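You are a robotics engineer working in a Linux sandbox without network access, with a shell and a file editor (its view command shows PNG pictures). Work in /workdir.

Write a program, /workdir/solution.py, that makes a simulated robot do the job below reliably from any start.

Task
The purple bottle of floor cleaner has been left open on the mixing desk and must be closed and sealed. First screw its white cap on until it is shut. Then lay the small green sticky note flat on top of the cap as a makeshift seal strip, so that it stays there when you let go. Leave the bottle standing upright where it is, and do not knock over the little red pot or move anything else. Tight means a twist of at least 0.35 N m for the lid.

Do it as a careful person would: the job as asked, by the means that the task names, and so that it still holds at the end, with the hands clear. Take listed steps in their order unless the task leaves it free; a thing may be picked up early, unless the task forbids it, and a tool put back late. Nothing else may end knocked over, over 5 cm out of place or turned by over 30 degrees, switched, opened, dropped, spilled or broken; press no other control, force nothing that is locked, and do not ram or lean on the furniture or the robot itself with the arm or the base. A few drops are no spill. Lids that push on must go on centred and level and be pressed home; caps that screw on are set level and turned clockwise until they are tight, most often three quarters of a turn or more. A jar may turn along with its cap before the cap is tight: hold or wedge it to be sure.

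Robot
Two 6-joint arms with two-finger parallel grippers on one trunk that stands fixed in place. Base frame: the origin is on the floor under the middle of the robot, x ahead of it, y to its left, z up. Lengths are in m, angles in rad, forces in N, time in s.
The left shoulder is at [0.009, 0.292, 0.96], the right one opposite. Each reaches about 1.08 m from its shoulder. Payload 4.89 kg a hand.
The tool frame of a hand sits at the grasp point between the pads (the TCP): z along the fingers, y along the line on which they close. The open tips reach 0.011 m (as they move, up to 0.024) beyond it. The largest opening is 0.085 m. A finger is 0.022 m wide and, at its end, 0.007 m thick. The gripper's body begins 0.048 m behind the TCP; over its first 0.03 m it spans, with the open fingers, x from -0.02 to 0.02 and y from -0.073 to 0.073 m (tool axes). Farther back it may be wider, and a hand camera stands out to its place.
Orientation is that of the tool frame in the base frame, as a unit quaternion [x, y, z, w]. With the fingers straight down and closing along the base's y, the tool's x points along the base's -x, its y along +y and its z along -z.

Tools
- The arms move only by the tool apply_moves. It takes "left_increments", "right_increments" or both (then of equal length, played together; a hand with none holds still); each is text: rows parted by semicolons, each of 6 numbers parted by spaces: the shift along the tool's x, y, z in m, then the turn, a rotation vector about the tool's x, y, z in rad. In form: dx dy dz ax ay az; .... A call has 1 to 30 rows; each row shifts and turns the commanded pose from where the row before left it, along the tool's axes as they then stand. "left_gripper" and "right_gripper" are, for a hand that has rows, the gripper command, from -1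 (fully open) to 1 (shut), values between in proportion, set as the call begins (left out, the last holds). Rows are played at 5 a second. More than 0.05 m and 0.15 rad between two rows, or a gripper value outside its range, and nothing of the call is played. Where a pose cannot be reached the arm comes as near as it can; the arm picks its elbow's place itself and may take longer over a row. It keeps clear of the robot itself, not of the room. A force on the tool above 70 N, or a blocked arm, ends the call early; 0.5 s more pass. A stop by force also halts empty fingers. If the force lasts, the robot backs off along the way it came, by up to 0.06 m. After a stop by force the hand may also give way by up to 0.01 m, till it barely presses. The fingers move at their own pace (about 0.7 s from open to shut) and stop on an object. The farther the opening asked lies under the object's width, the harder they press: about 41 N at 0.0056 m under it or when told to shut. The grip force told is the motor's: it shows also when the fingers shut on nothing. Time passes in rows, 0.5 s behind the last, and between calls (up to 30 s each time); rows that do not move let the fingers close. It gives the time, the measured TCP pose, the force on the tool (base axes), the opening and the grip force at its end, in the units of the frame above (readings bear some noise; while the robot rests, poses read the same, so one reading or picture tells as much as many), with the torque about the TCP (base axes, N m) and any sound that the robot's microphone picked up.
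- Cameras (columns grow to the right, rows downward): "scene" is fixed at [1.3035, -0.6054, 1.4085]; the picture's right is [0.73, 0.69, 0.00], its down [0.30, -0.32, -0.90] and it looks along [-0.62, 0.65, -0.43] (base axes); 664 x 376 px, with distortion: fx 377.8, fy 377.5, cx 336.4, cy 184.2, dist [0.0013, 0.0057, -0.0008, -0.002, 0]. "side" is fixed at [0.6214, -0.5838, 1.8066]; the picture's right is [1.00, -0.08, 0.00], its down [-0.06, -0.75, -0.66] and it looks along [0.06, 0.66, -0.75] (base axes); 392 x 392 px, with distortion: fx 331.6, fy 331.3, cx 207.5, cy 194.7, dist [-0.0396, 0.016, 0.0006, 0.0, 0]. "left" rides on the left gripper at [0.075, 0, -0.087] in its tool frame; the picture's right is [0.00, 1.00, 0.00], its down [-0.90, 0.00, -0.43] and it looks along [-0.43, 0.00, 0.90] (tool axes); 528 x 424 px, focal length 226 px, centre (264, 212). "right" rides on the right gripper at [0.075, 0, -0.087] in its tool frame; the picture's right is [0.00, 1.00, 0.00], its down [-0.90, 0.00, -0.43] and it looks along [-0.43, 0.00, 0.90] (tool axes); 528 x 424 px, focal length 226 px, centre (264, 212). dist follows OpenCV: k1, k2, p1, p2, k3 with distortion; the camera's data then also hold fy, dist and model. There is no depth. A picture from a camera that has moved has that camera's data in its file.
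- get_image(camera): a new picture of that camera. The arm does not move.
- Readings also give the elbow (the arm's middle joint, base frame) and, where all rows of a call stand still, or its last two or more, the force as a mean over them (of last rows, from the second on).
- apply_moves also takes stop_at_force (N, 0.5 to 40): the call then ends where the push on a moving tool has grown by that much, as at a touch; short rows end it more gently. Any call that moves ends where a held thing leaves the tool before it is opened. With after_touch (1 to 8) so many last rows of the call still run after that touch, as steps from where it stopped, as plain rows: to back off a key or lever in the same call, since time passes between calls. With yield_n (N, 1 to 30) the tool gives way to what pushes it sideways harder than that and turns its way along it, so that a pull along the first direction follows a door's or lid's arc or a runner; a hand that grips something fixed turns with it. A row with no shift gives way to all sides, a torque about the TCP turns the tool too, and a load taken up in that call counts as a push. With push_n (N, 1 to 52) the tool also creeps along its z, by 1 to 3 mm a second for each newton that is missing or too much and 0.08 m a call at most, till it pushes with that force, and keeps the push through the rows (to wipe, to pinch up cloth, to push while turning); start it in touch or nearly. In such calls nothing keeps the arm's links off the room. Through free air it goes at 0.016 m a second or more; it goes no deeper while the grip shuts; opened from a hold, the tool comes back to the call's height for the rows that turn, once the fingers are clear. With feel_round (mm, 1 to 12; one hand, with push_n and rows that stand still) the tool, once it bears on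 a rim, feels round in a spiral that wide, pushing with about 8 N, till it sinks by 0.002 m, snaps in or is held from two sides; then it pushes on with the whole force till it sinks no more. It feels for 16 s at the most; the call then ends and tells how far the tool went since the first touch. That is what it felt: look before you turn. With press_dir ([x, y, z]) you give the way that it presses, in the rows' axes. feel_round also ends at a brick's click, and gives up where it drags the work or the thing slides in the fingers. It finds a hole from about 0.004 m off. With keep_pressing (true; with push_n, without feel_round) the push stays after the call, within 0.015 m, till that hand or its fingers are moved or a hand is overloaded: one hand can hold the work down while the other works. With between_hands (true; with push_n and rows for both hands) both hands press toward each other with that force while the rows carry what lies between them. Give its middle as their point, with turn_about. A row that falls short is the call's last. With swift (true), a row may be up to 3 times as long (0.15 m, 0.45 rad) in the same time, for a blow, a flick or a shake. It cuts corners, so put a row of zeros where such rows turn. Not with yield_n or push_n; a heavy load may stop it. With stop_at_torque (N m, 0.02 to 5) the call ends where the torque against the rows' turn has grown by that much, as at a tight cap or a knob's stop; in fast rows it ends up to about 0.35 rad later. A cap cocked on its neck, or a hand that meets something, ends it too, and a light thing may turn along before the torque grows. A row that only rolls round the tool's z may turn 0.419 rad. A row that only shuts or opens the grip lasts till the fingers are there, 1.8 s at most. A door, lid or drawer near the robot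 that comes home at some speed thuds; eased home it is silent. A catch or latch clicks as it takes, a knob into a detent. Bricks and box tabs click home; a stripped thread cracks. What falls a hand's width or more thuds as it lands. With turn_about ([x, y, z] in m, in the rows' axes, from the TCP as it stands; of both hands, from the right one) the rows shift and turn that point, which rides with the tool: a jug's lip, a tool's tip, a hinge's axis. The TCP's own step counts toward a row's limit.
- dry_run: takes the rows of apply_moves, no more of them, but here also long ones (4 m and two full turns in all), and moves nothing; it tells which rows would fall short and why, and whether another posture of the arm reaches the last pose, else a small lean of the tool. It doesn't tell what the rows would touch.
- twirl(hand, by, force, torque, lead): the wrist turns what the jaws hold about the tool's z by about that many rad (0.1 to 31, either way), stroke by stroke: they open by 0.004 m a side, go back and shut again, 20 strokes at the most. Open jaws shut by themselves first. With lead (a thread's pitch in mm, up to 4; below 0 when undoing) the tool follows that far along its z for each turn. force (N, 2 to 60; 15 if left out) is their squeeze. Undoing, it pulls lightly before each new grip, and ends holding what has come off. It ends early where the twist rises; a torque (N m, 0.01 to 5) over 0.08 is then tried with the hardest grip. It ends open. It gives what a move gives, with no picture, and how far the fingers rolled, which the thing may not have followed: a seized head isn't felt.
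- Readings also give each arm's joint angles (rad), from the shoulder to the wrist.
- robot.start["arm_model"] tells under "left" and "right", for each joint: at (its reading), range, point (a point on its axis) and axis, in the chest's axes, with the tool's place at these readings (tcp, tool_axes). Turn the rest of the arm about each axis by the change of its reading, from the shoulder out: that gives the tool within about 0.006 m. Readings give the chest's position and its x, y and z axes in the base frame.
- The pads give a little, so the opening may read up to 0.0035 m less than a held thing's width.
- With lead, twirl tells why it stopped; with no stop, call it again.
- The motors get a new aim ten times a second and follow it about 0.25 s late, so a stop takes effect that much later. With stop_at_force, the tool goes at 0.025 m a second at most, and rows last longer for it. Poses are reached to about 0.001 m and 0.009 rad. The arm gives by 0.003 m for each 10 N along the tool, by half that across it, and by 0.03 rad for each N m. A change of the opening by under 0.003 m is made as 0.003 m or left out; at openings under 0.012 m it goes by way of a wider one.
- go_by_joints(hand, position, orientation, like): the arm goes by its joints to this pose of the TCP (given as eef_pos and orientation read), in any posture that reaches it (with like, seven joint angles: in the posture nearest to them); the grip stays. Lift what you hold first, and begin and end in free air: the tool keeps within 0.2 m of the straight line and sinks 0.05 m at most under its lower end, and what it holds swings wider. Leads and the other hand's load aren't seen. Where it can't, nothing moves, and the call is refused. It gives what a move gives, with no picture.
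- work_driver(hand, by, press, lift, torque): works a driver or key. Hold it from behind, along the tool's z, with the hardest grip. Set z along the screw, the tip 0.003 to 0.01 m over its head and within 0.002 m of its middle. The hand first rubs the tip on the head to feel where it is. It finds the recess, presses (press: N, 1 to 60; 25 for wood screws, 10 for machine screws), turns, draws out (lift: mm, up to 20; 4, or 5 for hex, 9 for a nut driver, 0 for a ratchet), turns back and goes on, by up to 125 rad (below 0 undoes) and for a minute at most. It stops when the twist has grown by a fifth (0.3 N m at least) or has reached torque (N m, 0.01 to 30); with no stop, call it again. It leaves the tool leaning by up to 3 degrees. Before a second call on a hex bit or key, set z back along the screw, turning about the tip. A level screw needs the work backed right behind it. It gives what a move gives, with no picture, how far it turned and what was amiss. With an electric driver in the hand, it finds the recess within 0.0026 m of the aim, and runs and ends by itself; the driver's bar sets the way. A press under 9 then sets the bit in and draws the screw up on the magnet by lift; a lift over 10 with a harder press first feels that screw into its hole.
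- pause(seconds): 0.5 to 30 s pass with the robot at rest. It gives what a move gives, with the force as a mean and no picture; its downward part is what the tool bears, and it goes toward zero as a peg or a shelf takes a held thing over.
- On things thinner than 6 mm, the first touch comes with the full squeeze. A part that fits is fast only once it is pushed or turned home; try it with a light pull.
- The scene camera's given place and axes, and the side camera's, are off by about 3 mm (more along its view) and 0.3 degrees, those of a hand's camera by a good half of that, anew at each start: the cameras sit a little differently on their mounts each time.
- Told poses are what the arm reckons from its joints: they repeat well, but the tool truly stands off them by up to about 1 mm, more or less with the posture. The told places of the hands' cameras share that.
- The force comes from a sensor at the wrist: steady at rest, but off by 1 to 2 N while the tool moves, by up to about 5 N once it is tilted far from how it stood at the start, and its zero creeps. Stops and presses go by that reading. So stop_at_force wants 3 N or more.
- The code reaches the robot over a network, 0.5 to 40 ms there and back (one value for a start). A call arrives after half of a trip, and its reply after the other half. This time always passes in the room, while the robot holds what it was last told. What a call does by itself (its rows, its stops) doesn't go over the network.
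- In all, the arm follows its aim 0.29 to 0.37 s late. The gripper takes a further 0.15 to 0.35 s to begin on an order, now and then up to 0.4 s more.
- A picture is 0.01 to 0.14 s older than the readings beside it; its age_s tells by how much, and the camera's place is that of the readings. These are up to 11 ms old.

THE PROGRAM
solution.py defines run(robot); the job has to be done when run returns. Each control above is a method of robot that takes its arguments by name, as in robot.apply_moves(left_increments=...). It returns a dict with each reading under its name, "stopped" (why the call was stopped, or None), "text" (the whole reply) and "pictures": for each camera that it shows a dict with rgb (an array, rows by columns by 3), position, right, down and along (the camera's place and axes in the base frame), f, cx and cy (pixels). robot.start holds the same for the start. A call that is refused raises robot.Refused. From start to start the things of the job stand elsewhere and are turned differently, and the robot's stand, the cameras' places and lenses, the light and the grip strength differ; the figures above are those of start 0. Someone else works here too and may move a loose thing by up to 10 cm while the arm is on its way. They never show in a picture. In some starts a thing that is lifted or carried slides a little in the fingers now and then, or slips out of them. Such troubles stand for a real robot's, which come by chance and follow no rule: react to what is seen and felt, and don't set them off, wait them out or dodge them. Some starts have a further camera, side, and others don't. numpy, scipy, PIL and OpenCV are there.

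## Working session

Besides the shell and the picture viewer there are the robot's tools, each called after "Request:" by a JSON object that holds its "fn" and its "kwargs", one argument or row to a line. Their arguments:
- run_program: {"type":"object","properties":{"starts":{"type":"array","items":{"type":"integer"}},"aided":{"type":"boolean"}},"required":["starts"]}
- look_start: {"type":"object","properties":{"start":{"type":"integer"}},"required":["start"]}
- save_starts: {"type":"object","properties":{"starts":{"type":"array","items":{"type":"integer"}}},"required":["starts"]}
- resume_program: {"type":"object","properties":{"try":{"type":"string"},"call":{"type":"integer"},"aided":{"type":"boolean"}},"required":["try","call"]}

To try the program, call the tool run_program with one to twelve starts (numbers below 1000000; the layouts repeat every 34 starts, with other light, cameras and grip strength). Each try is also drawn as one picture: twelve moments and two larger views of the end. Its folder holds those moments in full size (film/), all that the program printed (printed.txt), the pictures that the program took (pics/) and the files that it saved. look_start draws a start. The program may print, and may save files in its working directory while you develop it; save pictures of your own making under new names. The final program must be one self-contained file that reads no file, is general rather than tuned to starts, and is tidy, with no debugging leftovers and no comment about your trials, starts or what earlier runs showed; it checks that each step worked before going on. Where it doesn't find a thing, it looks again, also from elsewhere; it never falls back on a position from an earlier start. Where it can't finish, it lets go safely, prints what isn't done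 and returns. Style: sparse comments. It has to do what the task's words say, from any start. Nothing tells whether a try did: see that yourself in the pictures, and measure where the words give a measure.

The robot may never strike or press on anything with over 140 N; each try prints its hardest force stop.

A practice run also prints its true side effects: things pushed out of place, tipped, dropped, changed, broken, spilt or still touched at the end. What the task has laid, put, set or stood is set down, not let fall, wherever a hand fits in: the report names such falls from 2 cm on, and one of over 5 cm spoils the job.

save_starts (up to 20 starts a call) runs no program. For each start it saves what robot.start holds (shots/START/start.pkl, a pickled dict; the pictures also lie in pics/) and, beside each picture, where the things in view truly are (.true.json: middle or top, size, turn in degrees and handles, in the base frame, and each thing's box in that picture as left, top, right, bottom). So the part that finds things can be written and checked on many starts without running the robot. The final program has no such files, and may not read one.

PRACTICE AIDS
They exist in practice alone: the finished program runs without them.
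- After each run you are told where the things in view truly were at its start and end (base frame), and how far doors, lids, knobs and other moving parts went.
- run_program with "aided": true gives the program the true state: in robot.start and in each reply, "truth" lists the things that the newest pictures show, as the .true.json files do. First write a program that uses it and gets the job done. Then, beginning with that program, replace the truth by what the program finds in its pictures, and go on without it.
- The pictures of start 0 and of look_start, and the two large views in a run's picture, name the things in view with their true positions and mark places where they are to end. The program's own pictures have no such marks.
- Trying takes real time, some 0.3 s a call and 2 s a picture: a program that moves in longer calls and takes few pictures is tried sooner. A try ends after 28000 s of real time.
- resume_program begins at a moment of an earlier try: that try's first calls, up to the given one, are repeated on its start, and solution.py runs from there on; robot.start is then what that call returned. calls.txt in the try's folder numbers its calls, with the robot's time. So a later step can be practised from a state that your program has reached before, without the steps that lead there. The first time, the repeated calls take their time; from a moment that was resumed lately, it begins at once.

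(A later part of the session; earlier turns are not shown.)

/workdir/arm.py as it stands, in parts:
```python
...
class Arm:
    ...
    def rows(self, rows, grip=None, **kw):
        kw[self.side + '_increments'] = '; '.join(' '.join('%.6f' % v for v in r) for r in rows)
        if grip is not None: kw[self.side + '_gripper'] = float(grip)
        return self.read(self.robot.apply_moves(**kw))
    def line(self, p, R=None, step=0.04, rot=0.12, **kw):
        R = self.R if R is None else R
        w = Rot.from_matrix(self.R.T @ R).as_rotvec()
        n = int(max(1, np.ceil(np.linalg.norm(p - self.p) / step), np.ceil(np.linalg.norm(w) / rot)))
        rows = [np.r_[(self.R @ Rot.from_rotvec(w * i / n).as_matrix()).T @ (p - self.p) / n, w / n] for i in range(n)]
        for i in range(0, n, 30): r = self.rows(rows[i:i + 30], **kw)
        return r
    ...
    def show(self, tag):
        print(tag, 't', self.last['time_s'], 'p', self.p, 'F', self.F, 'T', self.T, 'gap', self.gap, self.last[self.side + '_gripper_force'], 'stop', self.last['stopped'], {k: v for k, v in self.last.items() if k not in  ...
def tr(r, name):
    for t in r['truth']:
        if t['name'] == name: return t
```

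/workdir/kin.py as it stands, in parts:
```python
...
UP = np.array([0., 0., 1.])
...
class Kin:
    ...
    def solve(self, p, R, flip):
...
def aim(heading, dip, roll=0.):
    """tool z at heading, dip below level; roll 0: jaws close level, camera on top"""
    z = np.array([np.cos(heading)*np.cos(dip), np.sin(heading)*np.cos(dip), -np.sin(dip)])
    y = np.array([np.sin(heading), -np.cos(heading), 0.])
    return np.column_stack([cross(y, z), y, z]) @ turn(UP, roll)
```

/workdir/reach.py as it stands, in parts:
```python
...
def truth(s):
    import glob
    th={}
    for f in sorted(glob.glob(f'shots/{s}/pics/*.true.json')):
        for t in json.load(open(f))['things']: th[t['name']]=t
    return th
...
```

View /workdir/runs/003_start4/film.png

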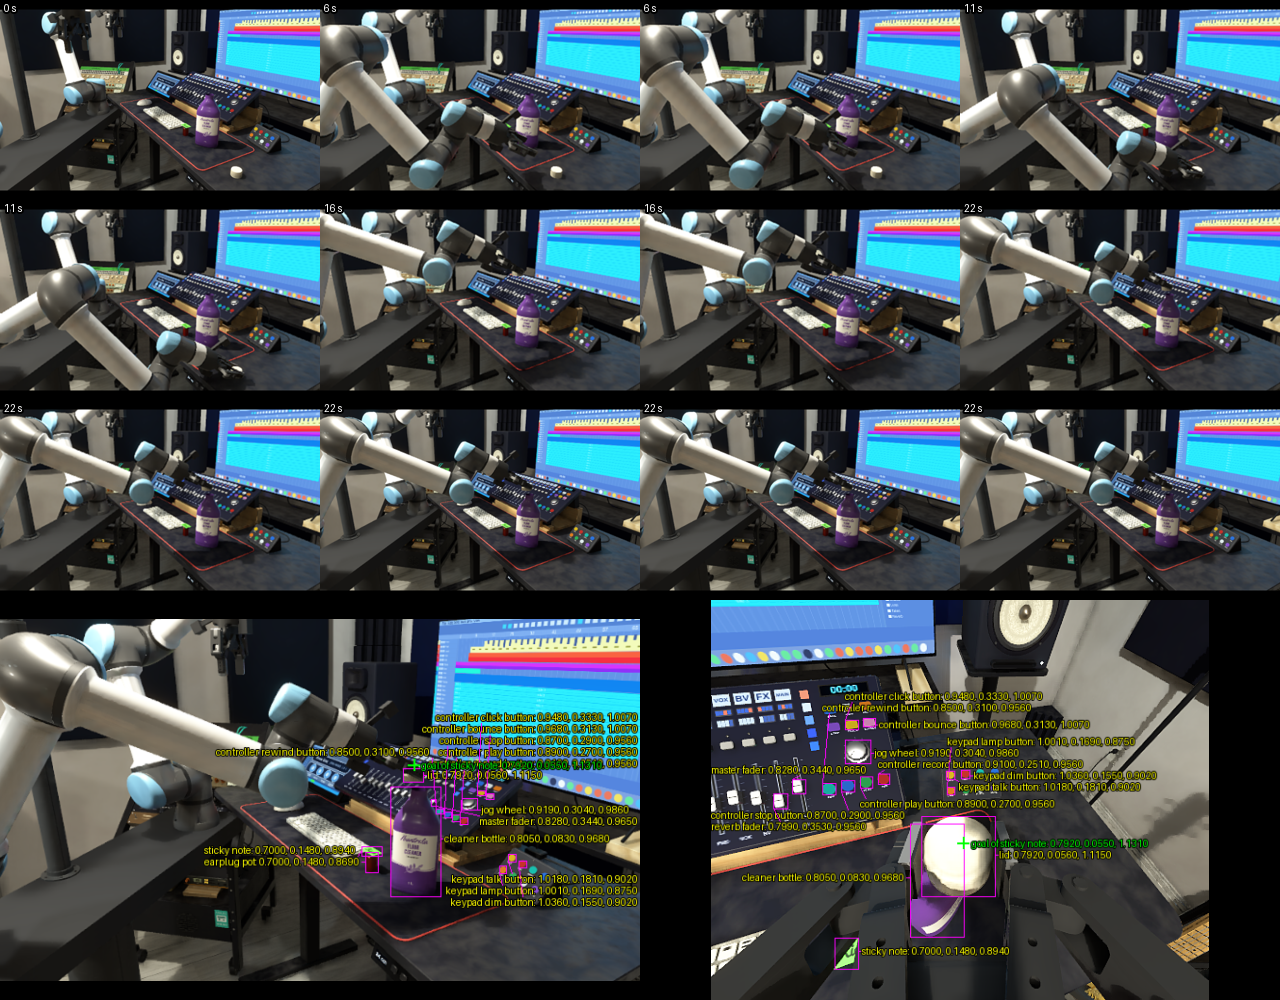

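```bash
cd /workdir; cat > sheet.py <<'E'
import cv2,numpy as np,sys,glob,os
out=sys.argv[1]; cols=int(sys.argv[2]); fs=sys.argv[3:]
ims=[cv2.imread(f) for f in fs]; H=max(i.shape[0] for i in ims); W=max(i.shape[1] for i in ims)
L=[]
for f,im in zip(fs,ims):
    c=np.zeros((H,W,3),np.uint8); c[:im.shape[0],:im.shape[1]]=im; cv2.putText(c,'/'.join([f.split('/')[1],os.path.basename(f)]),(5,18),0,0.55,(0,255,255),2); L.append(c)
while len(L)%cols: L.append(L[0]*0)
cv2.imwrite(out,np.vstack([np.hstack(L[i:i+cols]) for i in range(0,len(L),cols)]))
E
cd /workdir; python3 sheet.py v/s.png 3 runs/003_start4/pics/0{03,05,07,09,16,18}_right.png
```

```text
(no output)
```

View /workdir/v/s.png

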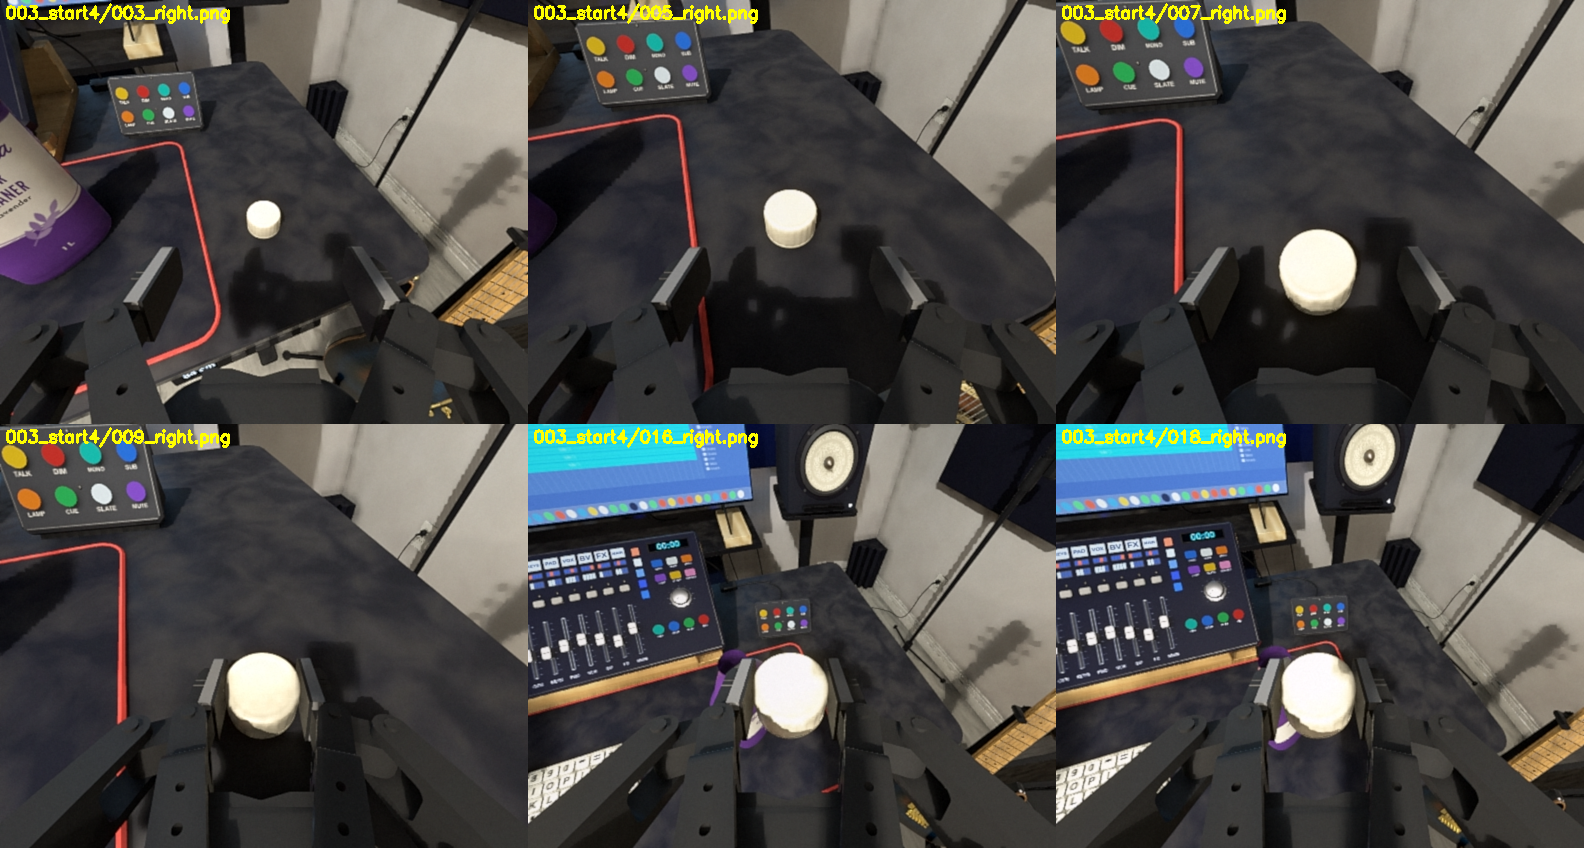

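```bash
cd /workdir; cat > reach2.py <<'E'
from reach import *
def runs(ok,st):
    out=[];
    for h in ok:
        if out and h-out[-1][1]<=st: out[-1][1]=h
        else: out.append([h,h])
    return ' '.join(f'{a}..{b}' for a,b in out)
for s in [0,2,4,7,15,16,21,27,30]:
    d=pickle.load(open(f'shots/{s}/start.pkl','rb'));T=truth(s)
    b=np.array(T['cleaner bottle']['centre']);b[2]=1.092
    c=np.array(T['lid']['centre']);c[2]=0.858
    for side,tgt,nm in [('right',c,'cap'),('right',b,'bot'),('left',b,'bot')]:
        K=Kin(d,side); out=f'{s:2d} {side:5s} {nm}'
        for dip in [15,22,28,35]:
            ok=[]
            for h in range(-100,141,1):
                R=aim(np.radians(h),np.radians(dip)); q=K.solve(tgt-0.010*R[:,2],R,False)
                if q is not None and q[2]>0.2 and abs(q[5])<3.04: ok.append(h)
            out+=' | %-20s'%runs(ok,1)
        print(out)
E
python3 reach2.py
cat > e1.py <<'E'
def run(robot):
    np.set_printoptions(precision=4, suppress=True)
    A = Arm(robot, 'right')
    cap = np.array(tr(robot.start, 'lid')['centre']); bot = np.array(tr(robot.start, 'cleaner bottle')['centre'])
    dip = np.radians(28)
    R = aim(np.radians(35), dip); z = R[:, 2]
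    g = cap + UP * 0.006
    p = g - 0.008 * z
    r = A.line(p - 0.12 * z + UP * 0.05, R); A.show('pre')
    A.line(p - 0.06 * z, R); A.show('pre2')
    A.line(p, R, step=0.015); A.show('at'); print(p)
    A.rows([np.zeros(6)], grip=1); A.show('grip')
    A.line(p + UP * 0.05, R, step=0.02); A.show('lift')
    A.line(A.p - z * 0.05 + UP * 0.25)
    R = aim(np.radians(85), dip); z = R[:, 2]
    top = bot + UP * 0.124
    pb = top + UP * 0.018 - 0.008 * z
    A.line(pb - 0.10 * z + UP * 0.0, R); A.show('look')
    robot.get_image(camera='right')
    A.line(pb - 0.06 * z + UP * 0.0, R); A.show('look')
    robot.get_image(camera='right')
    A.line(pb + UP * 0.01, R, step=0.02); A.show('over'); print(pb)
    A.line(pb + UP * 0.01, R, step=0.02); A.show('over'); print(pb)
    r = robot.get_image(camera='right'); print(tr(r,'lid'))
    A.line(pb - UP * 0.025, R, step=0.003, stop_at_force=5); A.show('down')
    r = robot.get_image(camera='right'); print(tr(r,'lid'), tr(r,'cleaner bottle'))
E
cat kin.py arm.py e1.py > solution.py
```

```text
 0 right cap | -26..-9 25..69       | -31..-4 21..75       | -34..-2 18..75       | -36..0 17..73       
 0 right bot | -3..3 37..62         | -3..8 32..63         | -1..10 30..61        | 5..12 29..54        
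 0 left  bot | -81..-30 4..28       | -79..-25 -1..30      | -76..-23 -3..29      | -72..-22 -5..26     
 2 right cap | -26..-9 25..69       | -31..-4 21..75       | -34..-2 18..75       | -36..0 17..73       
 2 right bot | 1..1 35..53          | 2..6 31..53          | 5..8 29..50          | 27..39              
 2 left  bot | -64..-31 3..16       | -65..-27 -2..16      | -63..-24 -4..15      | -58..-23 -6..10     
 4 right cap | -62..-5 28..97       | -63..0 23..99        | -63..2 21..100       | -63..3 20..101      
 4 right bot | -48..9 42..109       | -47..14 37..109      | -45..16 35..109      | -43..17 34..108     
 4 left  bot | -100..-31 1..68      | -100..-26 -4..70     | -100..-24 -6..70     | -100..-23 -7..71    
 7 right cap | -26..-9 25..69       | -31..-4 21..75       | -34..-2 18..75       | -35..0 17..73       
 7 right bot | -6..10 44..82        | -7..15 40..83        | -6..17 37..81        | -2..19 36..76       
 7 left  bot | -95..-24 8..69       | -96..-20 3..68       | -96..-18 1..67       | -96..-16 0..66      
15 right cap | -26..-9 25..69       | -31..-4 21..75       | -34..-2 18..75       | -36..0 17..73       
15 right bot | -36..-3 31..88       | -37..2 26..86        | -37..4 24..83        | -34..6 22..80       
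15 left  bot | -75..-37 -3..13      | -76..-33 -8..14      | -74..-30 -10..13     | -69..-29 -12..9     
16 right cap | -32..-6 27..85       | -38..-1 23..85       | -41..1 21..85        | -43..2 19..83       
16 right bot | -7..6 40..73         | -8..11 35..74        | -6..13 33..72        | -2..14 32..67       
16 left  bot | -90..-28 5..49       | -89..-23 0..50       | -87..-21 -2..49      | -85..-20 -3..46     
21 right cap | -32..-6 27..85       | -38..-1 23..85       | -41..1 21..85        | -43..2 19..84       
21 right bot | -15..9 42..92        | -17..13 38..90       | -16..16 36..88       | -13..17 34..83      
21 left  bot | -96..-27 6..65       | -97..-22 1..65       | -97..-20 -1..64      | -97..-19 -2..62     
27 right cap | -100..-60 -35..140   | -100..-57 -38..140   | -100..-55 -39..140   | -100..-54 -40..140  
27 right bot | -100..-37 3..140     | -100..-35 -21..-12 -5..140 | -100..-34 -22..140   | -100..-33 -22..140  
27 left  bot | -100..-75 -41..-16   | -100..-70 -46..-14   | -100..-68 -48..-15   | -100..-66 -49..-18  
30 right cap | -43..-10 23..85      | -51..-5 19..86       | -53..-3 17..86       | -54..-2 15..85      
30 right bot | -63..-4 28..97       | -63..0 24..98        | -62..2 21..98        | -60..4 20..97       
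30 left  bot | -95..-41 -8..20      | -93..-37 -13..22     | -91..-35 -15..21     | -87..-33 -16..19    
```

Request:
{"fn": "run_program", "kwargs": {
  "starts": [4],
  "aided": true
}}

```text
start 4: the program ran to its end; ended at 22 s after 15 calls; force stops 0; side effects: floor cleaner/cap is still touched; picture: runs/004_start4/film.png
truly, at the start (base frame, m): cleaner bottle middle [0.805, 0.083, 0.968], turned -6.0 degrees; sticky note middle [0.7, 0.148, 0.894], turned -45.0 degrees; lid middle [0.926, -0.106, 0.853], turned -45.0 degrees
truly, at the end (base frame, m): cleaner bottle middle [0.805, 0.083, 0.968], turned -6.0 degrees; sticky note middle [0.7, 0.148, 0.894], turned -45.0 degrees; lid middle [0.805, 0.083, 1.086], turned 5.0 degrees; controller record button middle [0.91, 0.251, 0.956], slid to -0.0 (shut 0.0, open 0.003); controller play button middle [0.89, 0.27, 0.956], slid to -0.0 (shut 0.0, open 0.003); earplug pot middle [0.7, 0.148, 0.869], turned -45.0 degrees; controller stop button middle [0.87, 0.29, 0.956], slid to -0.0 (shut 0.0, open 0.003); controller rewind button middle [0.85, 0.31, 0.956], slid to -0.0 (shut 0.0, open 0.003); jog wheel middle [0.919, 0.304, 0.986], turned to 0.0 degrees (shut 0.0, open 270.0); master fader middle [0.828, 0.344, 0.965], slid to 0.0425 (shut 0.0, open 0.085); controller bounce button middle [0.968, 0.313, 1.007], slid to -0.0 (shut 0.0, open 0.003); keypad talk button middle [1.018, 0.181, 0.902], slid to -0.0 (shut 0.0, open 0.003); controller click button middle [0.948, 0.333, 1.007], slid to -0.0 (shut 0.0, open 0.003); keypad lamp button middle [1.001, 0.169, 0.875], slid to -0.0 (shut 0.0, open 0.003); reverb fader middle [0.799, 0.353, 0.956], slid to 0.0255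 (shut 0.0, open 0.085); keypad dim button middle [1.036, 0.155, 0.902], slid to -0.0 (shut 0.0, open 0.003)
truly, parts that move: desk down button slides from 0 (shut) to 3 (open) mm: -0 at the start, -0 to -0 on the way, -0 at the end; desk up button slides from 0 (shut) to 3 (open) mm: -0 at the start, -0 to -0 on the way, -0 at the end; keypad mute button slides from 0 (shut) to 3 (open) mm: -0 at the start, -0 to -0 on the way, -0 at the end; keypad slate button slides from 0 (shut) to 3 (open) mm: -0 at the start, -0 to -0 on the way, -0 at the end; keypad sub button slides from 0 (shut) to 3 (open) mm: -0 at the start, -0 to -0 on the way, -0 at the end; keypad cue button slides from 0 (shut) to 3 (open) mm: -0 at the start, -0 to -0 on the way, -0 at the end; keypad mono button slides from 0 (shut) to 3 (open) mm: -0 at the start, -0 to -0 on the way, -0 at the end; keypad dim button slides from 0 (shut) to 3 (open) mm: -0 at the start, -0 to -0 on the way, -0 at the end
"right joints allow a turn about the tool's z of": [0.175, -5.76]}
pre2 t 6.4 p [ 0.8769 -0.1399  0.8913] F [-0.8 -0.9  0.2] T [0.09 0.   0.02] gap 0.0853 0.1 stop None {"right joints allow a turn about the tool's z of": [0.175, -5.76]}
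at t 7.9 p [ 0.9207 -0.1103  0.8625] F [-1.3 -0.9 -0.4] T [ 0.13 -0.1  -0.03] gap 0.0853 0.0 stop None {"right joints allow a turn about the tool's z of": [0.175, -5.934]}
[ 0.9202 -0.1101  0.8628]
grip t 10.4 p [ 0.9206 -0.1104  0.8623] F [-1.2 -0.7 -0.4] T [ 0.12 -0.09 -0.03] gap 0.0388 26.4 stop None {'left_mean force': [-0.02, 0.02, 0.68], 'right_mean force': [-1.14, -0.71, -0.39], "right joints allow a turn about the tool's z of": [0.175, -5.934]}
lift t 11.7 p [ 0.9207 -0.1095  0.9126] F [-1.  -0.7 -0.8] T [ 0.16 -0.09 -0.04] gap 0.0388 26.7 stop None {"right joints allow a turn about the tool's z of": [0.175, -5.934]}
look t 16.1 p [ 0.7972 -0.0118  1.1613] F [0.6 0.3 1.1] T [-0.08  0.04  0.08] gap 0.0388 26.2 stop None {"right joints allow a turn about the tool's z of": [1.047, -4.887]}
look t 17.2 p [0.7992 0.023  1.1417] F [0.8 0.6 1.5] T [-0.16  0.04  0.08] gap 0.0388 26.6 stop None {"right joints allow a turn about the tool's z of": [1.047, -5.061]}
over t 18.5 p [0.8048 0.0764 1.1239] F [0.4 0.3 1.1] T [-0.09  0.02  0.02] gap 0.0388 26.8 stop None {"right joints allow a turn about the tool's z of": [0.873, -5.061]}
[0.8044 0.076  1.1138]
over t 19.4 p [0.8037 0.0759 1.1237] F [0.5 0.1 1.1] T [-0.07  0.04  0.04] gap 0.0388 26.7 stop None {"right joints allow a turn about the tool's z of": [0.873, -5.061]}
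[0.8044 0.076  1.1138]
{'name': 'lid', 'centre': [0.804, 0.083, 1.115], 'size': [0.04, 0.04, 0.024], 'yaw': 5.0, 'tilt': 0, 'foot_top_z': [1.103, 1.127]}
down t 22.4 p [0.8043 0.0757 1.0955] F [0.7 0.6 2.6] T [-0.14  0.04  0.06] gap 0.0388 27.0 stop stopped in row 12 (right hand): the force on the tool changed by as much as was asked; the commanded pose now lies on the row's line, as far along as the tool got {"right joints allow a turn about the tool's z of": [0.873, -5.061], 'stopped in row 12 (right hand)': "the force on the tool changed by as much as was asked; the commanded pose now lies on the row's line, as far along as the tool got"}
{'name': 'lid', 'centre': [0.805, 0.083, 1.086], 'size': [0.04, 0.04, 0.024], 'yaw': 5.0, 'tilt': 0, 'foot_top_z': [1.074, 1.098]} {'name': 'cleaner bottle', 'centre': [0.805, 0.083, 0.968], 'size': [0.1, 0.062, 0.248], 'yaw': -6.0, 'tilt': 0, 'foot_top_z': [0.844, 1.092]}
```

```bash
cd /workdir; cat > e2.py <<'E'
def state(robot):
    r = robot.get_image(camera='side')
    for n in ('lid','cleaner bottle'):
        t = tr(r,n); print('      ', t and (n, t['centre'], t['yaw'], t['tilt']), t and {k:v for k,v in t.items() if k not in ('name','centre','yaw','tilt','size','foot_top_z')})
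def run(robot):
    np.set_printoptions(precision=4, suppress=True)
    A = Arm(robot, 'right')
    Arm.show = lambda s, tag: print(tag, s.last['time_s'], 'p', s.p, 'h %.1f' % np.degrees(np.arctan2(s.R[1,2], s.R[0,2])), 'F', s.F, 'T', s.T, 'gap', s.gap, 'stop', s.last['stopped'], {k: v for k, v in s.last.items() if k not in robot.start and k != 'truth' and 'allow' not in k and 'left' not in k and 'stopped' not in k})
    down = A.R.T @ -UP
    c = np.array([0, 0, 0.008])
    for k in range(8):
        r = A.rows([np.r_[0, 0, 0, down * np.radians(3)]] * 15, turn_about=list(c), push_n=10, press_dir=[float(v) for v in down], stop_at_torque=0.4); A.show('turn')
        state(robot)
        if r['stopped']: print(r['text']); break
        A.rows([np.zeros(6)], grip=-0.25); A.show('open')
        A.rows([np.r_[0, 0, 0, -down * np.radians(5)]] * 9, turn_about=list(c)); A.show('back')
        A.rows([np.zeros(6)], grip=1); A.show('shut')
    robot.get_image(camera='right')
E
cat kin.py arm.py e2.py > solution.py
```

```text
(no output)
```

Request:
{"fn": "resume_program", "kwargs": {
  "try": "runs/004_start4",
  "call": 14,
  "aided": true
}}

```text
start 4: the program ran to its end; ended at 68 s after 23 calls; force stops 0; side effects: floor cleaner is still touched; floor cleaner/cap is still touched; picture: runs/005_start4/film.png
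truly, at the start (base frame, m): cleaner bottle middle [0.805, 0.083, 0.968], turned -6.0 degrees; sticky note middle [0.7, 0.148, 0.894], turned -45.0 degrees; lid middle [0.926, -0.106, 0.853], turned -45.0 degrees
truly, at the end (base frame, m): cleaner bottle middle [0.803, 0.081, 0.968], turned -45.0 degrees; sticky note middle [0.7, 0.148, 0.894], turned -45.0 degrees; lid middle [0.804, 0.081, 1.084], turned 146.0 degrees; controller record button middle [0.91, 0.251, 0.956], slid to -0.0 (shut 0.0, open 0.003); earplug pot middle [0.7, 0.148, 0.869], turned -45.0 degrees; controller play button middle [0.89, 0.27, 0.956], slid to -0.0 (shut 0.0, open 0.003); controller stop button middle [0.87, 0.29, 0.956], slid to -0.0 (shut 0.0, open 0.003); controller rewind button middle [0.85, 0.31, 0.956], slid to -0.0 (shut 0.0, open 0.003); jog wheel middle [0.919, 0.304, 0.986], turned to 0.0 degrees (shut 0.0, open 270.0); master fader middle [0.828, 0.344, 0.965], slid to 0.0424 (shut 0.0, open 0.085); keypad talk button middle [1.018, 0.181, 0.902], slid to -0.0 (shut 0.0, open 0.003); keypad lamp button middle [1.001, 0.169, 0.875], slid to -0.0 (shut 0.0, open 0.003); controller bounce button middle [0.968, 0.313, 1.007], slid to -0.0 (shut 0.0, open 0.003); reverb fader middle [0.799, 0.353, 0.956], slid to 0.0254 (shut 0.0, open 0.085); keypad dim button middle [1.036, 0.155, 0.902], slid to -0.0 (shut 0.0, open 0.003); controller click button middle [0.948, 0.333, 1.007], slid to -0.0 (shut 0.0, open 0.003)
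truly, parts that move: desk down button slides from 0 (shut) to 3 (open) mm: -0 at the start, -0 to -0 on the way, -0 at the end; desk up button slides from 0 (shut) to 3 (open) mm: -0 at the start, -0 to -0 on the way, -0 at the end; keypad mute button slides from 0 (shut) to 3 (open) mm: -0 at the start, -0 to -0 on the way, -0 at the end; keypad slate button slides from 0 (shut) to 3 (open) mm: -0 at the start, -0 to -0 on the way, -0 at the end; keypad sub button slides from 0 (shut) to 3 (open) mm: -0 at the start, -0 to -0 on the way, -0 at the end; keypad cue button slides from 0 (shut) to 3 (open) mm: -0 at the start, -0 to -0 on the way, -0 at the end; keypad mono button slides from 0 (shut) to 3 (open) mm: -0 at the start, -0 to -0 on the way, -0 at the end; keypad dim button slides from 0 (shut) to 3 (open) mm: -0 at the start, -0 to -0 on the way, -0 at the end
ght_mean force': [0.99, -0.2, 1.6]}
turn 45.8 p [0.7992 0.0776 1.0831] h 40.3 F [ 0.7  0.1 10.2] T [ 0.08 -0.06  0.04] gap 0.0392 stop None {}
       ('lid', [0.805, 0.082, 1.085], -129.0, 0) {}
       ('cleaner bottle', [0.805, 0.082, 0.968], -7.0, 0) {}
open 47.5 p [0.7993 0.0775 1.0832] h 40.3 F [-0.5 -0.4 -0.4] T [ 0.11 -0.04 -0.02] gap 0.0532 stop None {'right_mean force': [-0.32, -0.41, 0.05]}
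back 50.0 p [0.8045 0.0757 1.0781] h 85.0 F [0.5 0.4 1.1] T [-0.08  0.03  0.05] gap 0.0532 stop None {}
shut 52.0 p [0.8045 0.0756 1.0781] h 85.0 F [0.2 0.1 1.6] T [-0.13  0.05  0.07] gap 0.0392 stop None {'right_mean force': [0.1, 0.21, 1.35]}
turn 55.6 p [0.7991 0.0776 1.0775] h 40.0 F [ 1.2  0.4 11.1] T [ 0.13 -0.07  0.07] gap 0.0392 stop None {}
       ('lid', [0.805, 0.082, 1.084], -174.0, 0) {}
       ('cleaner bottle', [0.805, 0.082, 0.968], -7.0, 0) {}
open 57.8 p [0.7992 0.0776 1.0775] h 40.0 F [-0.5 -0.6 -0.5] T [ 0.15 -0.04  0.01] gap 0.0528 stop None {'right_mean force': [-0.23, -0.52, -0.07]}
back 60.3 p [0.8042 0.0757 1.0725] h 85.1 F [0.1 0.5 0.5] T [-0.03  0.01 -0.01] gap 0.0528 stop None {}
shut 61.8 p [0.8044 0.0759 1.0747] h 84.9 F [2.2 1.6 6.2] T [-0.06 -0.02  0.05] gap 0.0384 stop None {'right_mean force': [1.45, 0.97, 3.85]}
turn 67.6 p [0.7991 0.0771 1.0746] h 44.5 F [-0.7 -0.6  1. ] T [ 0.12 -0.04 -0.25] gap 0.0384 stop stopped in row 15 (right hand): the torque grew by the amount asked; the commanded pose is now the measured one {}
       ('lid', [0.804, 0.081, 1.084], 146.0, 0) {}
       ('cleaner bottle', [0.804, 0.081, 0.968], -45.0, 0) {}
time_s: 67.6
left_eef_pos: [0.3326, 0.1998, 1.3068]
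left_orientation: [0.0, 1.0, 0.0, 0.001]
left_ft_force: [0.2, 0.1, -0.2]
left_ft_torque: [-0.01, 0.02, 0.0]
left_finger_gap: 0.0853
left_gripper_force: 0.0
left_joint angles: [0.286, -0.297, 0.0, 1.384, 1.089, 1.571, 0.286]
left_elbow: [-0.0609, 0.448, 1.367]
right_eef_pos: [0.7991, 0.0771, 1.0746]
right_orientation: [0.787, 0.321, 0.487, -0.2]
right_ft_force: [-0.7, -0.6, 1.0]
right_ft_torque: [0.12, -0.04, -0.25]
right_finger_gap: 0.0384
right_gripper_force: 26.7
right_joint angles: [0.335, 0.702, 0.0, 1.374, 3.143, 1.178, 2.937]
right_elbow: [0.3169, -0.323, 1.285]
right joints allow a turn about the tool's z of: [0.0, -5.934]
chest position: [-0.0001, -0.0, 0.96]
chest axes: [[1.0, 0.0001, 0.0], [-0.0001, 1.0, 0.0], [0.0, 0.0, 1.0]]
stopped in row 15 (right hand): the torque grew by the amount asked; the commanded pose is now the measured one
```

```bash
cd /workdir; cut -c1-260 runs/005_start4/printed.txt | head -20
```

```text
turn 26.1 p [0.7993 0.0778 1.095 ] h 40.0 F [-0.2 -0.1  9.3] T [ 0.13 -0.12  0.04] gap 0.0388 stop None {}
       ('lid', [0.805, 0.082, 1.086], -40.0, 0) {}
       ('cleaner bottle', [0.805, 0.083, 0.968], -6.0, 0) {}
open 27.7 p [0.7994 0.0776 1.0951] h 39.9 F [-1.1 -0.7  0.1] T [ 0.1  -0.02 -0.06] gap 0.0528 stop None {'right_mean force': [-1.01, -0.56, 0.06]}
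back 30.1 p [0.8042 0.0754 1.0897] h 85.0 F [0.  0.2 1.2] T [-0.07  0.01  0.  ] gap 0.0528 stop None {}
shut 32.3 p [0.8042 0.0752 1.0897] h 85.0 F [0.3 0.3 1.4] T [-0.13 -0.02  0.07] gap 0.0392 stop None {'right_mean force': [0.08, 0.43, 1.28]}
turn 36.0 p [0.7992 0.0782 1.0891] h 40.3 F [-1.7  0.   8.4] T [0.35 0.01 0.03] gap 0.0392 stop None {}
       ('lid', [0.805, 0.083, 1.085], -84.0, 0) {}
       ('cleaner bottle', [0.805, 0.083, 0.968], -7.0, 0) {}
open 37.7 p [0.7991 0.078  1.0891] h 40.4 F [-0.4 -1.1 -0.2] T [ 0.15 -0.02  0.05] gap 0.0532 stop None {'right_mean force': [-0.7, -0.91, -0.24]}
back 40.2 p [0.8043 0.076  1.0836] h 85.0 F [ 1.1 -0.1  1.4] T [-0.1   0.07  0.12] gap 0.0532 stop None {}
shut 42.1 p [0.8044 0.0758 1.0838] h 85.0 F [ 1.1 -0.2  1.5] T [-0.08  0.06  0.1 ] gap 0.0392 stop None {'right_mean force': [0.99, -0.2, 1.6]}
turn 45.8 p [0.7992 0.0776 1.0831] h 40.3 F [ 0.7  0.1 10.2] T [ 0.08 -0.06  0.04] gap 0.0392 stop None {}
       ('lid', [0.805, 0.082, 1.085], -129.0, 0) {}
       ('cleaner bottle', [0.805, 0.082, 0.968], -7.0, 0) {}
open 47.5 p [0.7993 0.0775 1.0832] h 40.3 F [-0.5 -0.4 -0.4] T [ 0.11 -0.04 -0.02] gap 0.0532 stop None {'right_mean force': [-0.32, -0.41, 0.05]}
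back 50.0 p [0.8045 0.0757 1.0781] h 85.0 F [0.5 0.4 1.1] T [-0.08  0.03  0.05] gap 0.0532 stop None {}
shut 52.0 p [0.8045 0.0756 1.0781] h 85.0 F [0.2 0.1 1.6] T [-0.13  0.05  0.07] gap 0.0392 stop None {'right_mean force': [0.1, 0.21, 1.35]}
turn 55.6 p [0.7991 0.0776 1.0775] h 40.0 F [ 1.2  0.4 11.1] T [ 0.13 -0.07  0.07] gap 0.0392 stop None {}
       ('lid', [0.805, 0.082, 1.084], -174.0, 0) {}
```

View /workdir/runs/005_start4/film.png

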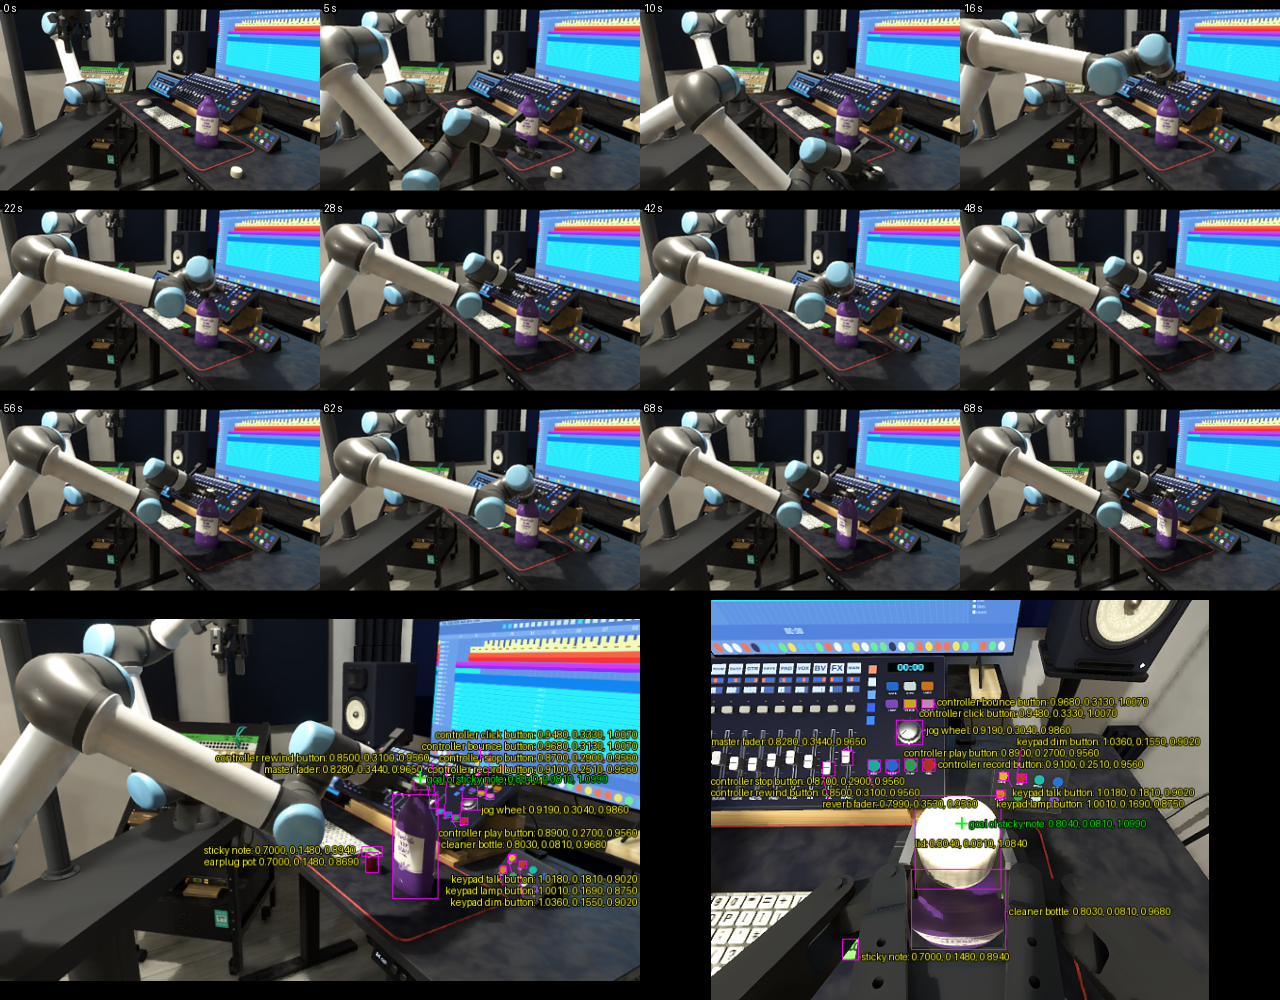

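```bash
cd /workdir; cat >> arm.py <<'E'
def state(robot, names=('lid','cleaner bottle')):
    r = robot.get_image(camera='side')
    print('      ', [t and (t['centre'], t['yaw'], t['tilt']) for t in [tr(r,n) for n in names]])
Arm.show = lambda s, tag: print(tag, s.last['time_s'], 'p', s.p, 'h %.1f dip %.1f' % (np.degrees(np.arctan2(s.R[1,2], s.R[0,2])), np.degrees(np.arcsin(-s.R[2,2]))), 'F', s.F, 'T', s.T, 'gap', s.gap, s.last[s.side+'_gripper_force'], 'stop', s.last['stopped'] and s.last['stopped'][:70], {k: v for k, v in s.last.items() if k not in s.robot.start and k != 'truth' and 'allow' not in k and 'mean' not in k and 'stopped' not in k})
np.set_printoptions(precision=4, suppress=True)
E
cat > e2.py <<'E'
def run(robot):
    A = Arm(robot, 'right')
    down = A.R.T @ -UP
    c = np.array([0, 0, 0.008])
    p0, R0 = A.p, A.R
    P = dict(turn_about=list(c), press_dir=[float(v) for v in down])
    for k in range(3):
        r = A.rows([np.r_[0, 0, 0, down * np.radians(3)]] * 15, push_n=10, **P); A.show('turn')
        A.rows([np.zeros(6)]*3); A.show('rest')
        A.rows([np.zeros(6)], grip=-0.25); A.show('open')
        A.rows([np.r_[0,0,-0.001,0,0,0]]); A.show('nudge')
        A.rows([np.r_[0, 0, 0, -down * np.radians(5)]] * 9, turn_about=list(c)); A.show('back')
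        A.line(p0, R0); A.show('fix')
        A.rows([np.zeros(6)], grip=1); A.show('shut')
    state(robot)
    A.rows([np.zeros(6)]*10, push_n=30, press_dir=P['press_dir']); A.show('press')
    for k in range(15):
        A.rows([np.r_[0, 0, 0, down * np.radians(1.5)]] * 2, push_n=30, **P); A.show('turn')
        if k%3==2: state(robot)
    state(robot)
E
cat kin.py arm.py e2.py > solution.py
```

```text
(no output)
```

Request:
{"fn": "resume_program", "kwargs": {
  "try": "runs/004_start4",
  "call": 14,
  "aided": true
}}

```text
start 4: the program ran to its end; ended at 80 s after 44 calls; force stops 0; side effects: floor cleaner/cap is still touched; picture: runs/006_start4/film.png
truly, at the start (base frame, m): cleaner bottle middle [0.805, 0.083, 0.968], turned -6.0 degrees; sticky note middle [0.7, 0.148, 0.894], turned -45.0 degrees; lid middle [0.926, -0.106, 0.853], turned -45.0 degrees
truly, at the end (base frame, m): cleaner bottle middle [0.805, 0.082, 0.968], turned -8.0 degrees; sticky note middle [0.7, 0.148, 0.894], turned -45.0 degrees; lid middle [0.805, 0.082, 1.084], turned -178.0 degrees; controller record button middle [0.91, 0.251, 0.956], slid to -0.0 (shut 0.0, open 0.003); controller play button middle [0.89, 0.27, 0.956], slid to -0.0 (shut 0.0, open 0.003); earplug pot middle [0.7, 0.148, 0.869], turned -45.0 degrees; controller stop button middle [0.87, 0.29, 0.956], slid to -0.0 (shut 0.0, open 0.003); controller rewind button middle [0.85, 0.31, 0.956], slid to -0.0 (shut 0.0, open 0.003); jog wheel middle [0.919, 0.304, 0.986], turned to 0.0 degrees (shut 0.0, open 270.0); master fader middle [0.828, 0.344, 0.965], slid to 0.0424 (shut 0.0, open 0.085); controller bounce button middle [0.968, 0.313, 1.007], slid to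 -0.0 (shut 0.0, open 0.003); reverb fader middle [0.798, 0.353, 0.956], slid to 0.0254 (shut 0.0, open 0.085); controller click button middle [0.948, 0.333, 1.007], slid to -0.0 (shut 0.0, open 0.003); keypad talk button middle [1.018, 0.181, 0.902], slid to -0.0 (shut 0.0, open 0.003); keypad lamp button middle [1.001, 0.169, 0.875], slid to -0.0 (shut 0.0, open 0.003); keypad dim button middle [1.036, 0.155, 0.902], slid to -0.0 (shut 0.0, open 0.003)
truly, parts that move: controller record button slides from 0 (shut) to 3 (open) mm: -0 at the start, -0 to -0 on the way, -0 at the end; controller play button slides from 0 (shut) to 3 (open) mm: -0 at the start, -0 to -0 on the way, -0 at the end; controller stop button slides from 0 (shut) to 3 (open) mm: -0 at the start, -0 to -0 on the way, -0 at the end; controller rewind button slides from 0 (shut) to 3 (open) mm: -0 at the start, -0 to -0 on the way, -0 at the end; jog wheel turns from 0 (shut) to 270 (open) degrees: 0 at the start, 0 to 0 on the way, 0 at the end; master fader slides from 0 (shut) to 85 (open) mm: 42.5 at the start, 42.4 to 42.5 on the way, 42.4 at the end; controller bounce button slides from 0 (shut) to 3 (open) mm: -0 at the start, -0 to -0 on the way, -0 at the end; keypad talk button slides from 0 (shut) to 3 (open) mm: -0 at the start, -0 to -0 on the way, -0 at the end
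0.06  0.06  0.06] gap 0.0392 26.8 stop None {}
       [([0.805, 0.083, 1.085], -130.0, 0), ([0.805, 0.083, 0.968], -7.0, 0)]
press 63.6 p [0.8037 0.0744 1.0954] h 84.4 dip 27.3 F [ 3.1  1.8 30.5] T [0.01 0.17 0.04] gap 0.0392 26.5 stop None {}
turn 64.8 p [0.8035 0.0746 1.0953] h 81.7 dip 27.4 F [ 2.3  1.  29.6] T [0.   0.22 0.07] gap 0.0392 26.8 stop None {}
turn 65.9 p [0.8032 0.0748 1.0948] h 78.7 dip 27.4 F [ 1.9  0.6 30.1] T [0.05 0.27 0.1 ] gap 0.0392 26.5 stop None {}
turn 67.0 p [0.8027 0.0749 1.0948] h 75.6 dip 27.3 F [ 1.8  0.8 29.6] T [0.07 0.2  0.  ] gap 0.0392 26.8 stop None {}
       [([0.804, 0.082, 1.085], -140.0, 0), ([0.805, 0.082, 0.968], -7.0, 0)]
turn 68.1 p [0.8018 0.0748 1.095 ] h 72.7 dip 27.3 F [ 2.5  0.2 30.2] T [0.01 0.23 0.06] gap 0.0392 26.9 stop None {}
turn 69.2 p [0.8015 0.0748 1.0949] h 69.8 dip 27.2 F [ 1.6  1.  29.4] T [0.21 0.22 0.08] gap 0.0392 26.8 stop None {}
turn 70.3 p [0.8013 0.0751 1.095 ] h 66.8 dip 27.1 F [ 1.3  0.  29.9] T [0.15 0.23 0.05] gap 0.0392 26.7 stop None {}
       [([0.804, 0.082, 1.085], -150.0, 0), ([0.805, 0.082, 0.968], -7.0, 0)]
turn 71.4 p [0.8009 0.0753 1.0949] h 63.9 dip 27.1 F [ 0.4 -0.3 28.1] T [0.24 0.19 0.01] gap 0.0392 26.6 stop None {}
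turn 72.5 p [0.8005 0.0753 1.0944] h 60.9 dip 26.9 F [ 1.   0.4 29.9] T [0.25 0.19 0.01] gap 0.0392 26.6 stop None {}
turn 73.6 p [0.8002 0.0756 1.0944] h 57.9 dip 26.9 F [-0.2 -0.3 29.6] T [ 0.18  0.15 -0.05] gap 0.0392 27.1 stop None {}
       [([0.804, 0.082, 1.085], -159.0, 0), ([0.805, 0.082, 0.968], -8.0, 0)]
turn 74.7 p [0.7999 0.0757 1.0944] h 54.8 dip 26.8 F [ 0.  -0.3 30. ] T [0.23 0.12 0.02] gap 0.0396 26.7 stop None {}
turn 75.8 p [0.7997 0.0761 1.0943] h 51.6 dip 26.8 F [-0.7 -0.2 29.4] T [ 0.3  -0.05 -0.03] gap 0.0396 26.8 stop None {}
turn 76.8 p [0.7994 0.0762 1.0942] h 48.7 dip 26.7 F [-0.2 -0.2 28.5] T [ 0.34 -0.1   0.06] gap 0.0396 26.1 stop None {}
       [([0.805, 0.082, 1.084], -168.0, 0), ([0.805, 0.082, 0.968], -8.0, 0)]
turn 78.0 p [0.7991 0.0763 1.0942] h 45.8 dip 26.5 F [-0.6  0.  28.7] T [ 0.26 -0.07  0.01] gap 0.0396 26.7 stop None {}
turn 79.0 p [0.7988 0.0767 1.0941] h 42.7 dip 26.6 F [-0.7 -0.5 28.8] T [ 0.37 -0.09  0.06] gap 0.0396 26.5 stop None {}
turn 80.1 p [0.7985 0.0769 1.0938] h 39.7 dip 26.4 F [-0.3  0.1 29.1] T [ 0.36 -0.17  0.05] gap 0.0396 26.7 stop None {}
       [([0.805, 0.082, 1.084], -178.0, 0), ([0.805, 0.082, 0.968], -8.0, 0)]
       [([0.805, 0.082, 1.084], -178.0, 0), ([0.805, 0.082, 0.968], -8.0, 0)]
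```

```bash
cd /workdir; cut -c1-200 runs/006_start4/printed.txt | head -40
```

```text
turn 26.1 p [0.7993 0.0778 1.095 ] h 40.0 dip 27.2 F [-0.2 -0.1  9.3] T [ 0.13 -0.12  0.04] gap 0.0388 27.1 stop None {}
rest 27.4 p [0.7993 0.0777 1.095 ] h 39.8 dip 27.5 F [-0.5 -0.1  8.9] T [ 0.13 -0.15 -0.02] gap 0.0388 26.5 stop None {}
open 29.1 p [0.7994 0.0776 1.0951] h 39.8 dip 27.3 F [-1.2 -0.7  0.3] T [ 0.08  0.01 -0.06] gap 0.0528 0.1 stop None {}
nudge 30.0 p [0.7994 0.0778 1.0906] h 40.0 dip 28.0 F [-1.2 -0.7 -0.2] T [ 0.13 -0.06 -0.04] gap 0.0528 0.1 stop None {}
back 32.5 p [0.8037 0.0751 1.0897] h 85.0 dip 27.4 F [0.8 0.6 1.2] T [-0.11  0.06  0.09] gap 0.0528 0.0 stop None {}
fix 33.4 p [0.8047 0.0753 1.0955] h 84.6 dip 28.2 F [0.2 0.7 0.6] T [-0.05  0.01  0.02] gap 0.0528 0.0 stop None {}
shut 34.9 p [0.8043 0.0753 1.0956] h 84.6 dip 28.0 F [-0.6  0.3  0.3] T [-0.01  0.01  0.02] gap 0.0392 27.0 stop None {}
turn 38.5 p [0.7993 0.0779 1.095 ] h 39.7 dip 27.8 F [-1.5 -0.3  8.5] T [ 0.06 -0.05 -0.01] gap 0.0392 27.0 stop None {}
rest 39.8 p [0.7994 0.0778 1.095 ] h 39.4 dip 27.8 F [-1.2 -0.9  7.6] T [ 0.06 -0.15  0.06] gap 0.0396 26.9 stop None {}
open 41.5 p [0.7994 0.0778 1.0951] h 39.5 dip 27.8 F [-0.9 -1.1 -0.9] T [ 0.21 -0.11  0.01] gap 0.0532 0.0 stop None {}
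nudge 42.4 p [0.7995 0.0776 1.0901] h 39.7 dip 28.0 F [-0.8 -1.  -0.2] T [ 0.15 -0.01  0.02] gap 0.0532 0.1 stop None {}
back 44.9 p [0.8033 0.0748 1.0894] h 84.7 dip 28.1 F [0.4 0.5 1. ] T [-0.07  0.04  0.03] gap 0.0532 0.0 stop None {}
fix 45.8 p [0.8053 0.0753 1.0954] h 84.5 dip 27.8 F [0.3 0.7 0.9] T [-0.09  0.02  0.  ] gap 0.0532 0.0 stop None {}
shut 47.7 p [0.8047 0.0754 1.0957] h 84.7 dip 27.8 F [-0.1  0.3  1.1] T [-0.08  0.03  0.05] gap 0.0392 26.5 stop None {}
turn 51.4 p [0.7995 0.0779 1.0951] h 39.8 dip 27.7 F [-2.9 -0.3  7.8] T [ 0.08 -0.15 -0.03] gap 0.0392 27.2 stop None {}
rest 52.7 p [0.7995 0.0779 1.0951] h 39.7 dip 27.7 F [-2.4 -0.7  7.7] T [ 0.13 -0.13  0.02] gap 0.0392 26.7 stop None {}
open 54.4 p [0.7994 0.0778 1.0952] h 39.8 dip 27.7 F [-1.3 -0.5 -0.5] T [ 0.14 -0.08 -0.06] gap 0.0532 0.0 stop None {}
nudge 55.3 p [0.7996 0.0777 1.0894] h 39.9 dip 28.2 F [-0.8 -0.7 -0.5] T [ 0.14 -0.08 -0.01] gap 0.0532 0.0 stop None {}
back 57.8 p [0.8036 0.0752 1.0899] h 84.9 dip 27.8 F [0.4 0.9 1.6] T [-0.19  0.05  0.02] gap 0.0532 0.1 stop None {}
fix 58.8 p [0.8049 0.0754 1.0952] h 84.4 dip 28.2 F [0.8 0.2 0.9] T [-0.04  0.06  0.08] gap 0.0532 0.0 stop None {}
shut 60.9 p [0.8046 0.0756 1.0955] h 84.4 dip 28.2 F [0.4 0.3 1. ] T [-0.06  0.06  0.06] gap 0.0392 26.8 stop None {}
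       [([0.805, 0.083, 1.085], -130.0, 0), ([0.805, 0.083, 0.968], -7.0, 0)]
press 63.6 p [0.8037 0.0744 1.0954] h 84.4 dip 27.3 F [ 3.1  1.8 30.5] T [0.01 0.17 0.04] gap 0.0392 26.5 stop None {}
turn 64.8 p [0.8035 0.0746 1.0953] h 81.7 dip 27.4 F [ 2.3  1.  29.6] T [0.   0.22 0.07] gap 0.0392 26.8 stop None {}
turn 65.9 p [0.8032 0.0748 1.0948] h 78.7 dip 27.4 F [ 1.9  0.6 30.1] T [0.05 0.27 0.1 ] gap 0.0392 26.5 stop None {}
turn 67.0 p [0.8027 0.0749 1.0948] h 75.6 dip 27.3 F [ 1.8  0.8 29.6] T [0.07 0.2  0.  ] gap 0.0392 26.8 stop None {}
       [([0.804, 0.082, 1.085], -140.0, 0), ([0.805, 0.082, 0.968], -7.0, 0)]
turn 68.1 p [0.8018 0.0748 1.095 ] h 72.7 dip 27.3 F [ 2.5  0.2 30.2] T [0.01 0.23 0.06] gap 0.0392 26.9 stop None {}
turn 69.2 p [0.8015 0.0748 1.0949] h 69.8 dip 27.2 F [ 1.6  1.  29.4] T [0.21 0.22 0.08] gap 0.0392 26.8 stop None {}
turn 70.3 p [0.8013 0.0751 1.095 ] h 66.8 dip 27.1 F [ 1.3  0.  29.9] T [0.15 0.23 0.05] gap 0.0392 26.7 stop None {}
       [([0.804, 0.082, 1.085], -150.0, 0), ([0.805, 0.082, 0.968], -7.0, 0)]
turn 71.4 p [0.8009 0.0753 1.0949] h 63.9 dip 27.1 F [ 0.4 -0.3 28.1] T [0.24 0.19 0.01] gap 0.0392 26.6 stop None {}
turn 72.5 p [0.8005 0.0753 1.0944] h 60.9 dip 26.9 F [ 1.   0.4 29.9] T [0.25 0.19 0.01] gap 0.0392 26.6 stop None {}
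turn 73.6 p [0.8002 0.0756 1.0944] h 57.9 dip 26.9 F [-0.2 -0.3 29.6] T [ 0.18  0.15 -0.05] gap 0.0392 27.1 stop None {}
       [([0.804, 0.082, 1.085], -159.0, 0), ([0.805, 0.082, 0.968], -8.0, 0)]
turn 74.7 p [0.7999 0.0757 1.0944] h 54.8 dip 26.8 F [ 0.  -0.3 30. ] T [0.23 0.12 0.02] gap 0.0396 26.7 stop None {}
turn 75.8 p [0.7997 0.0761 1.0943] h 51.6 dip 26.8 F [-0.7 -0.2 29.4] T [ 0.3  -0.05 -0.03] gap 0.0396 26.8 stop None {}
turn 76.8 p [0.7994 0.0762 1.0942] h 48.7 dip 26.7 F [-0.2 -0.2 28.5] T [ 0.34 -0.1   0.06] gap 0.0396 26.1 stop None {}
       [([0.805, 0.082, 1.084], -168.0, 0), ([0.805, 0.082, 0.968], -8.0, 0)]
turn 78.0 p [0.7991 0.0763 1.0942] h 45.8 dip 26.5 F [-0.6  0.  28.7] T [ 0.26 -0.07  0.01] gap 0.0396 26.7 stop None {}
```

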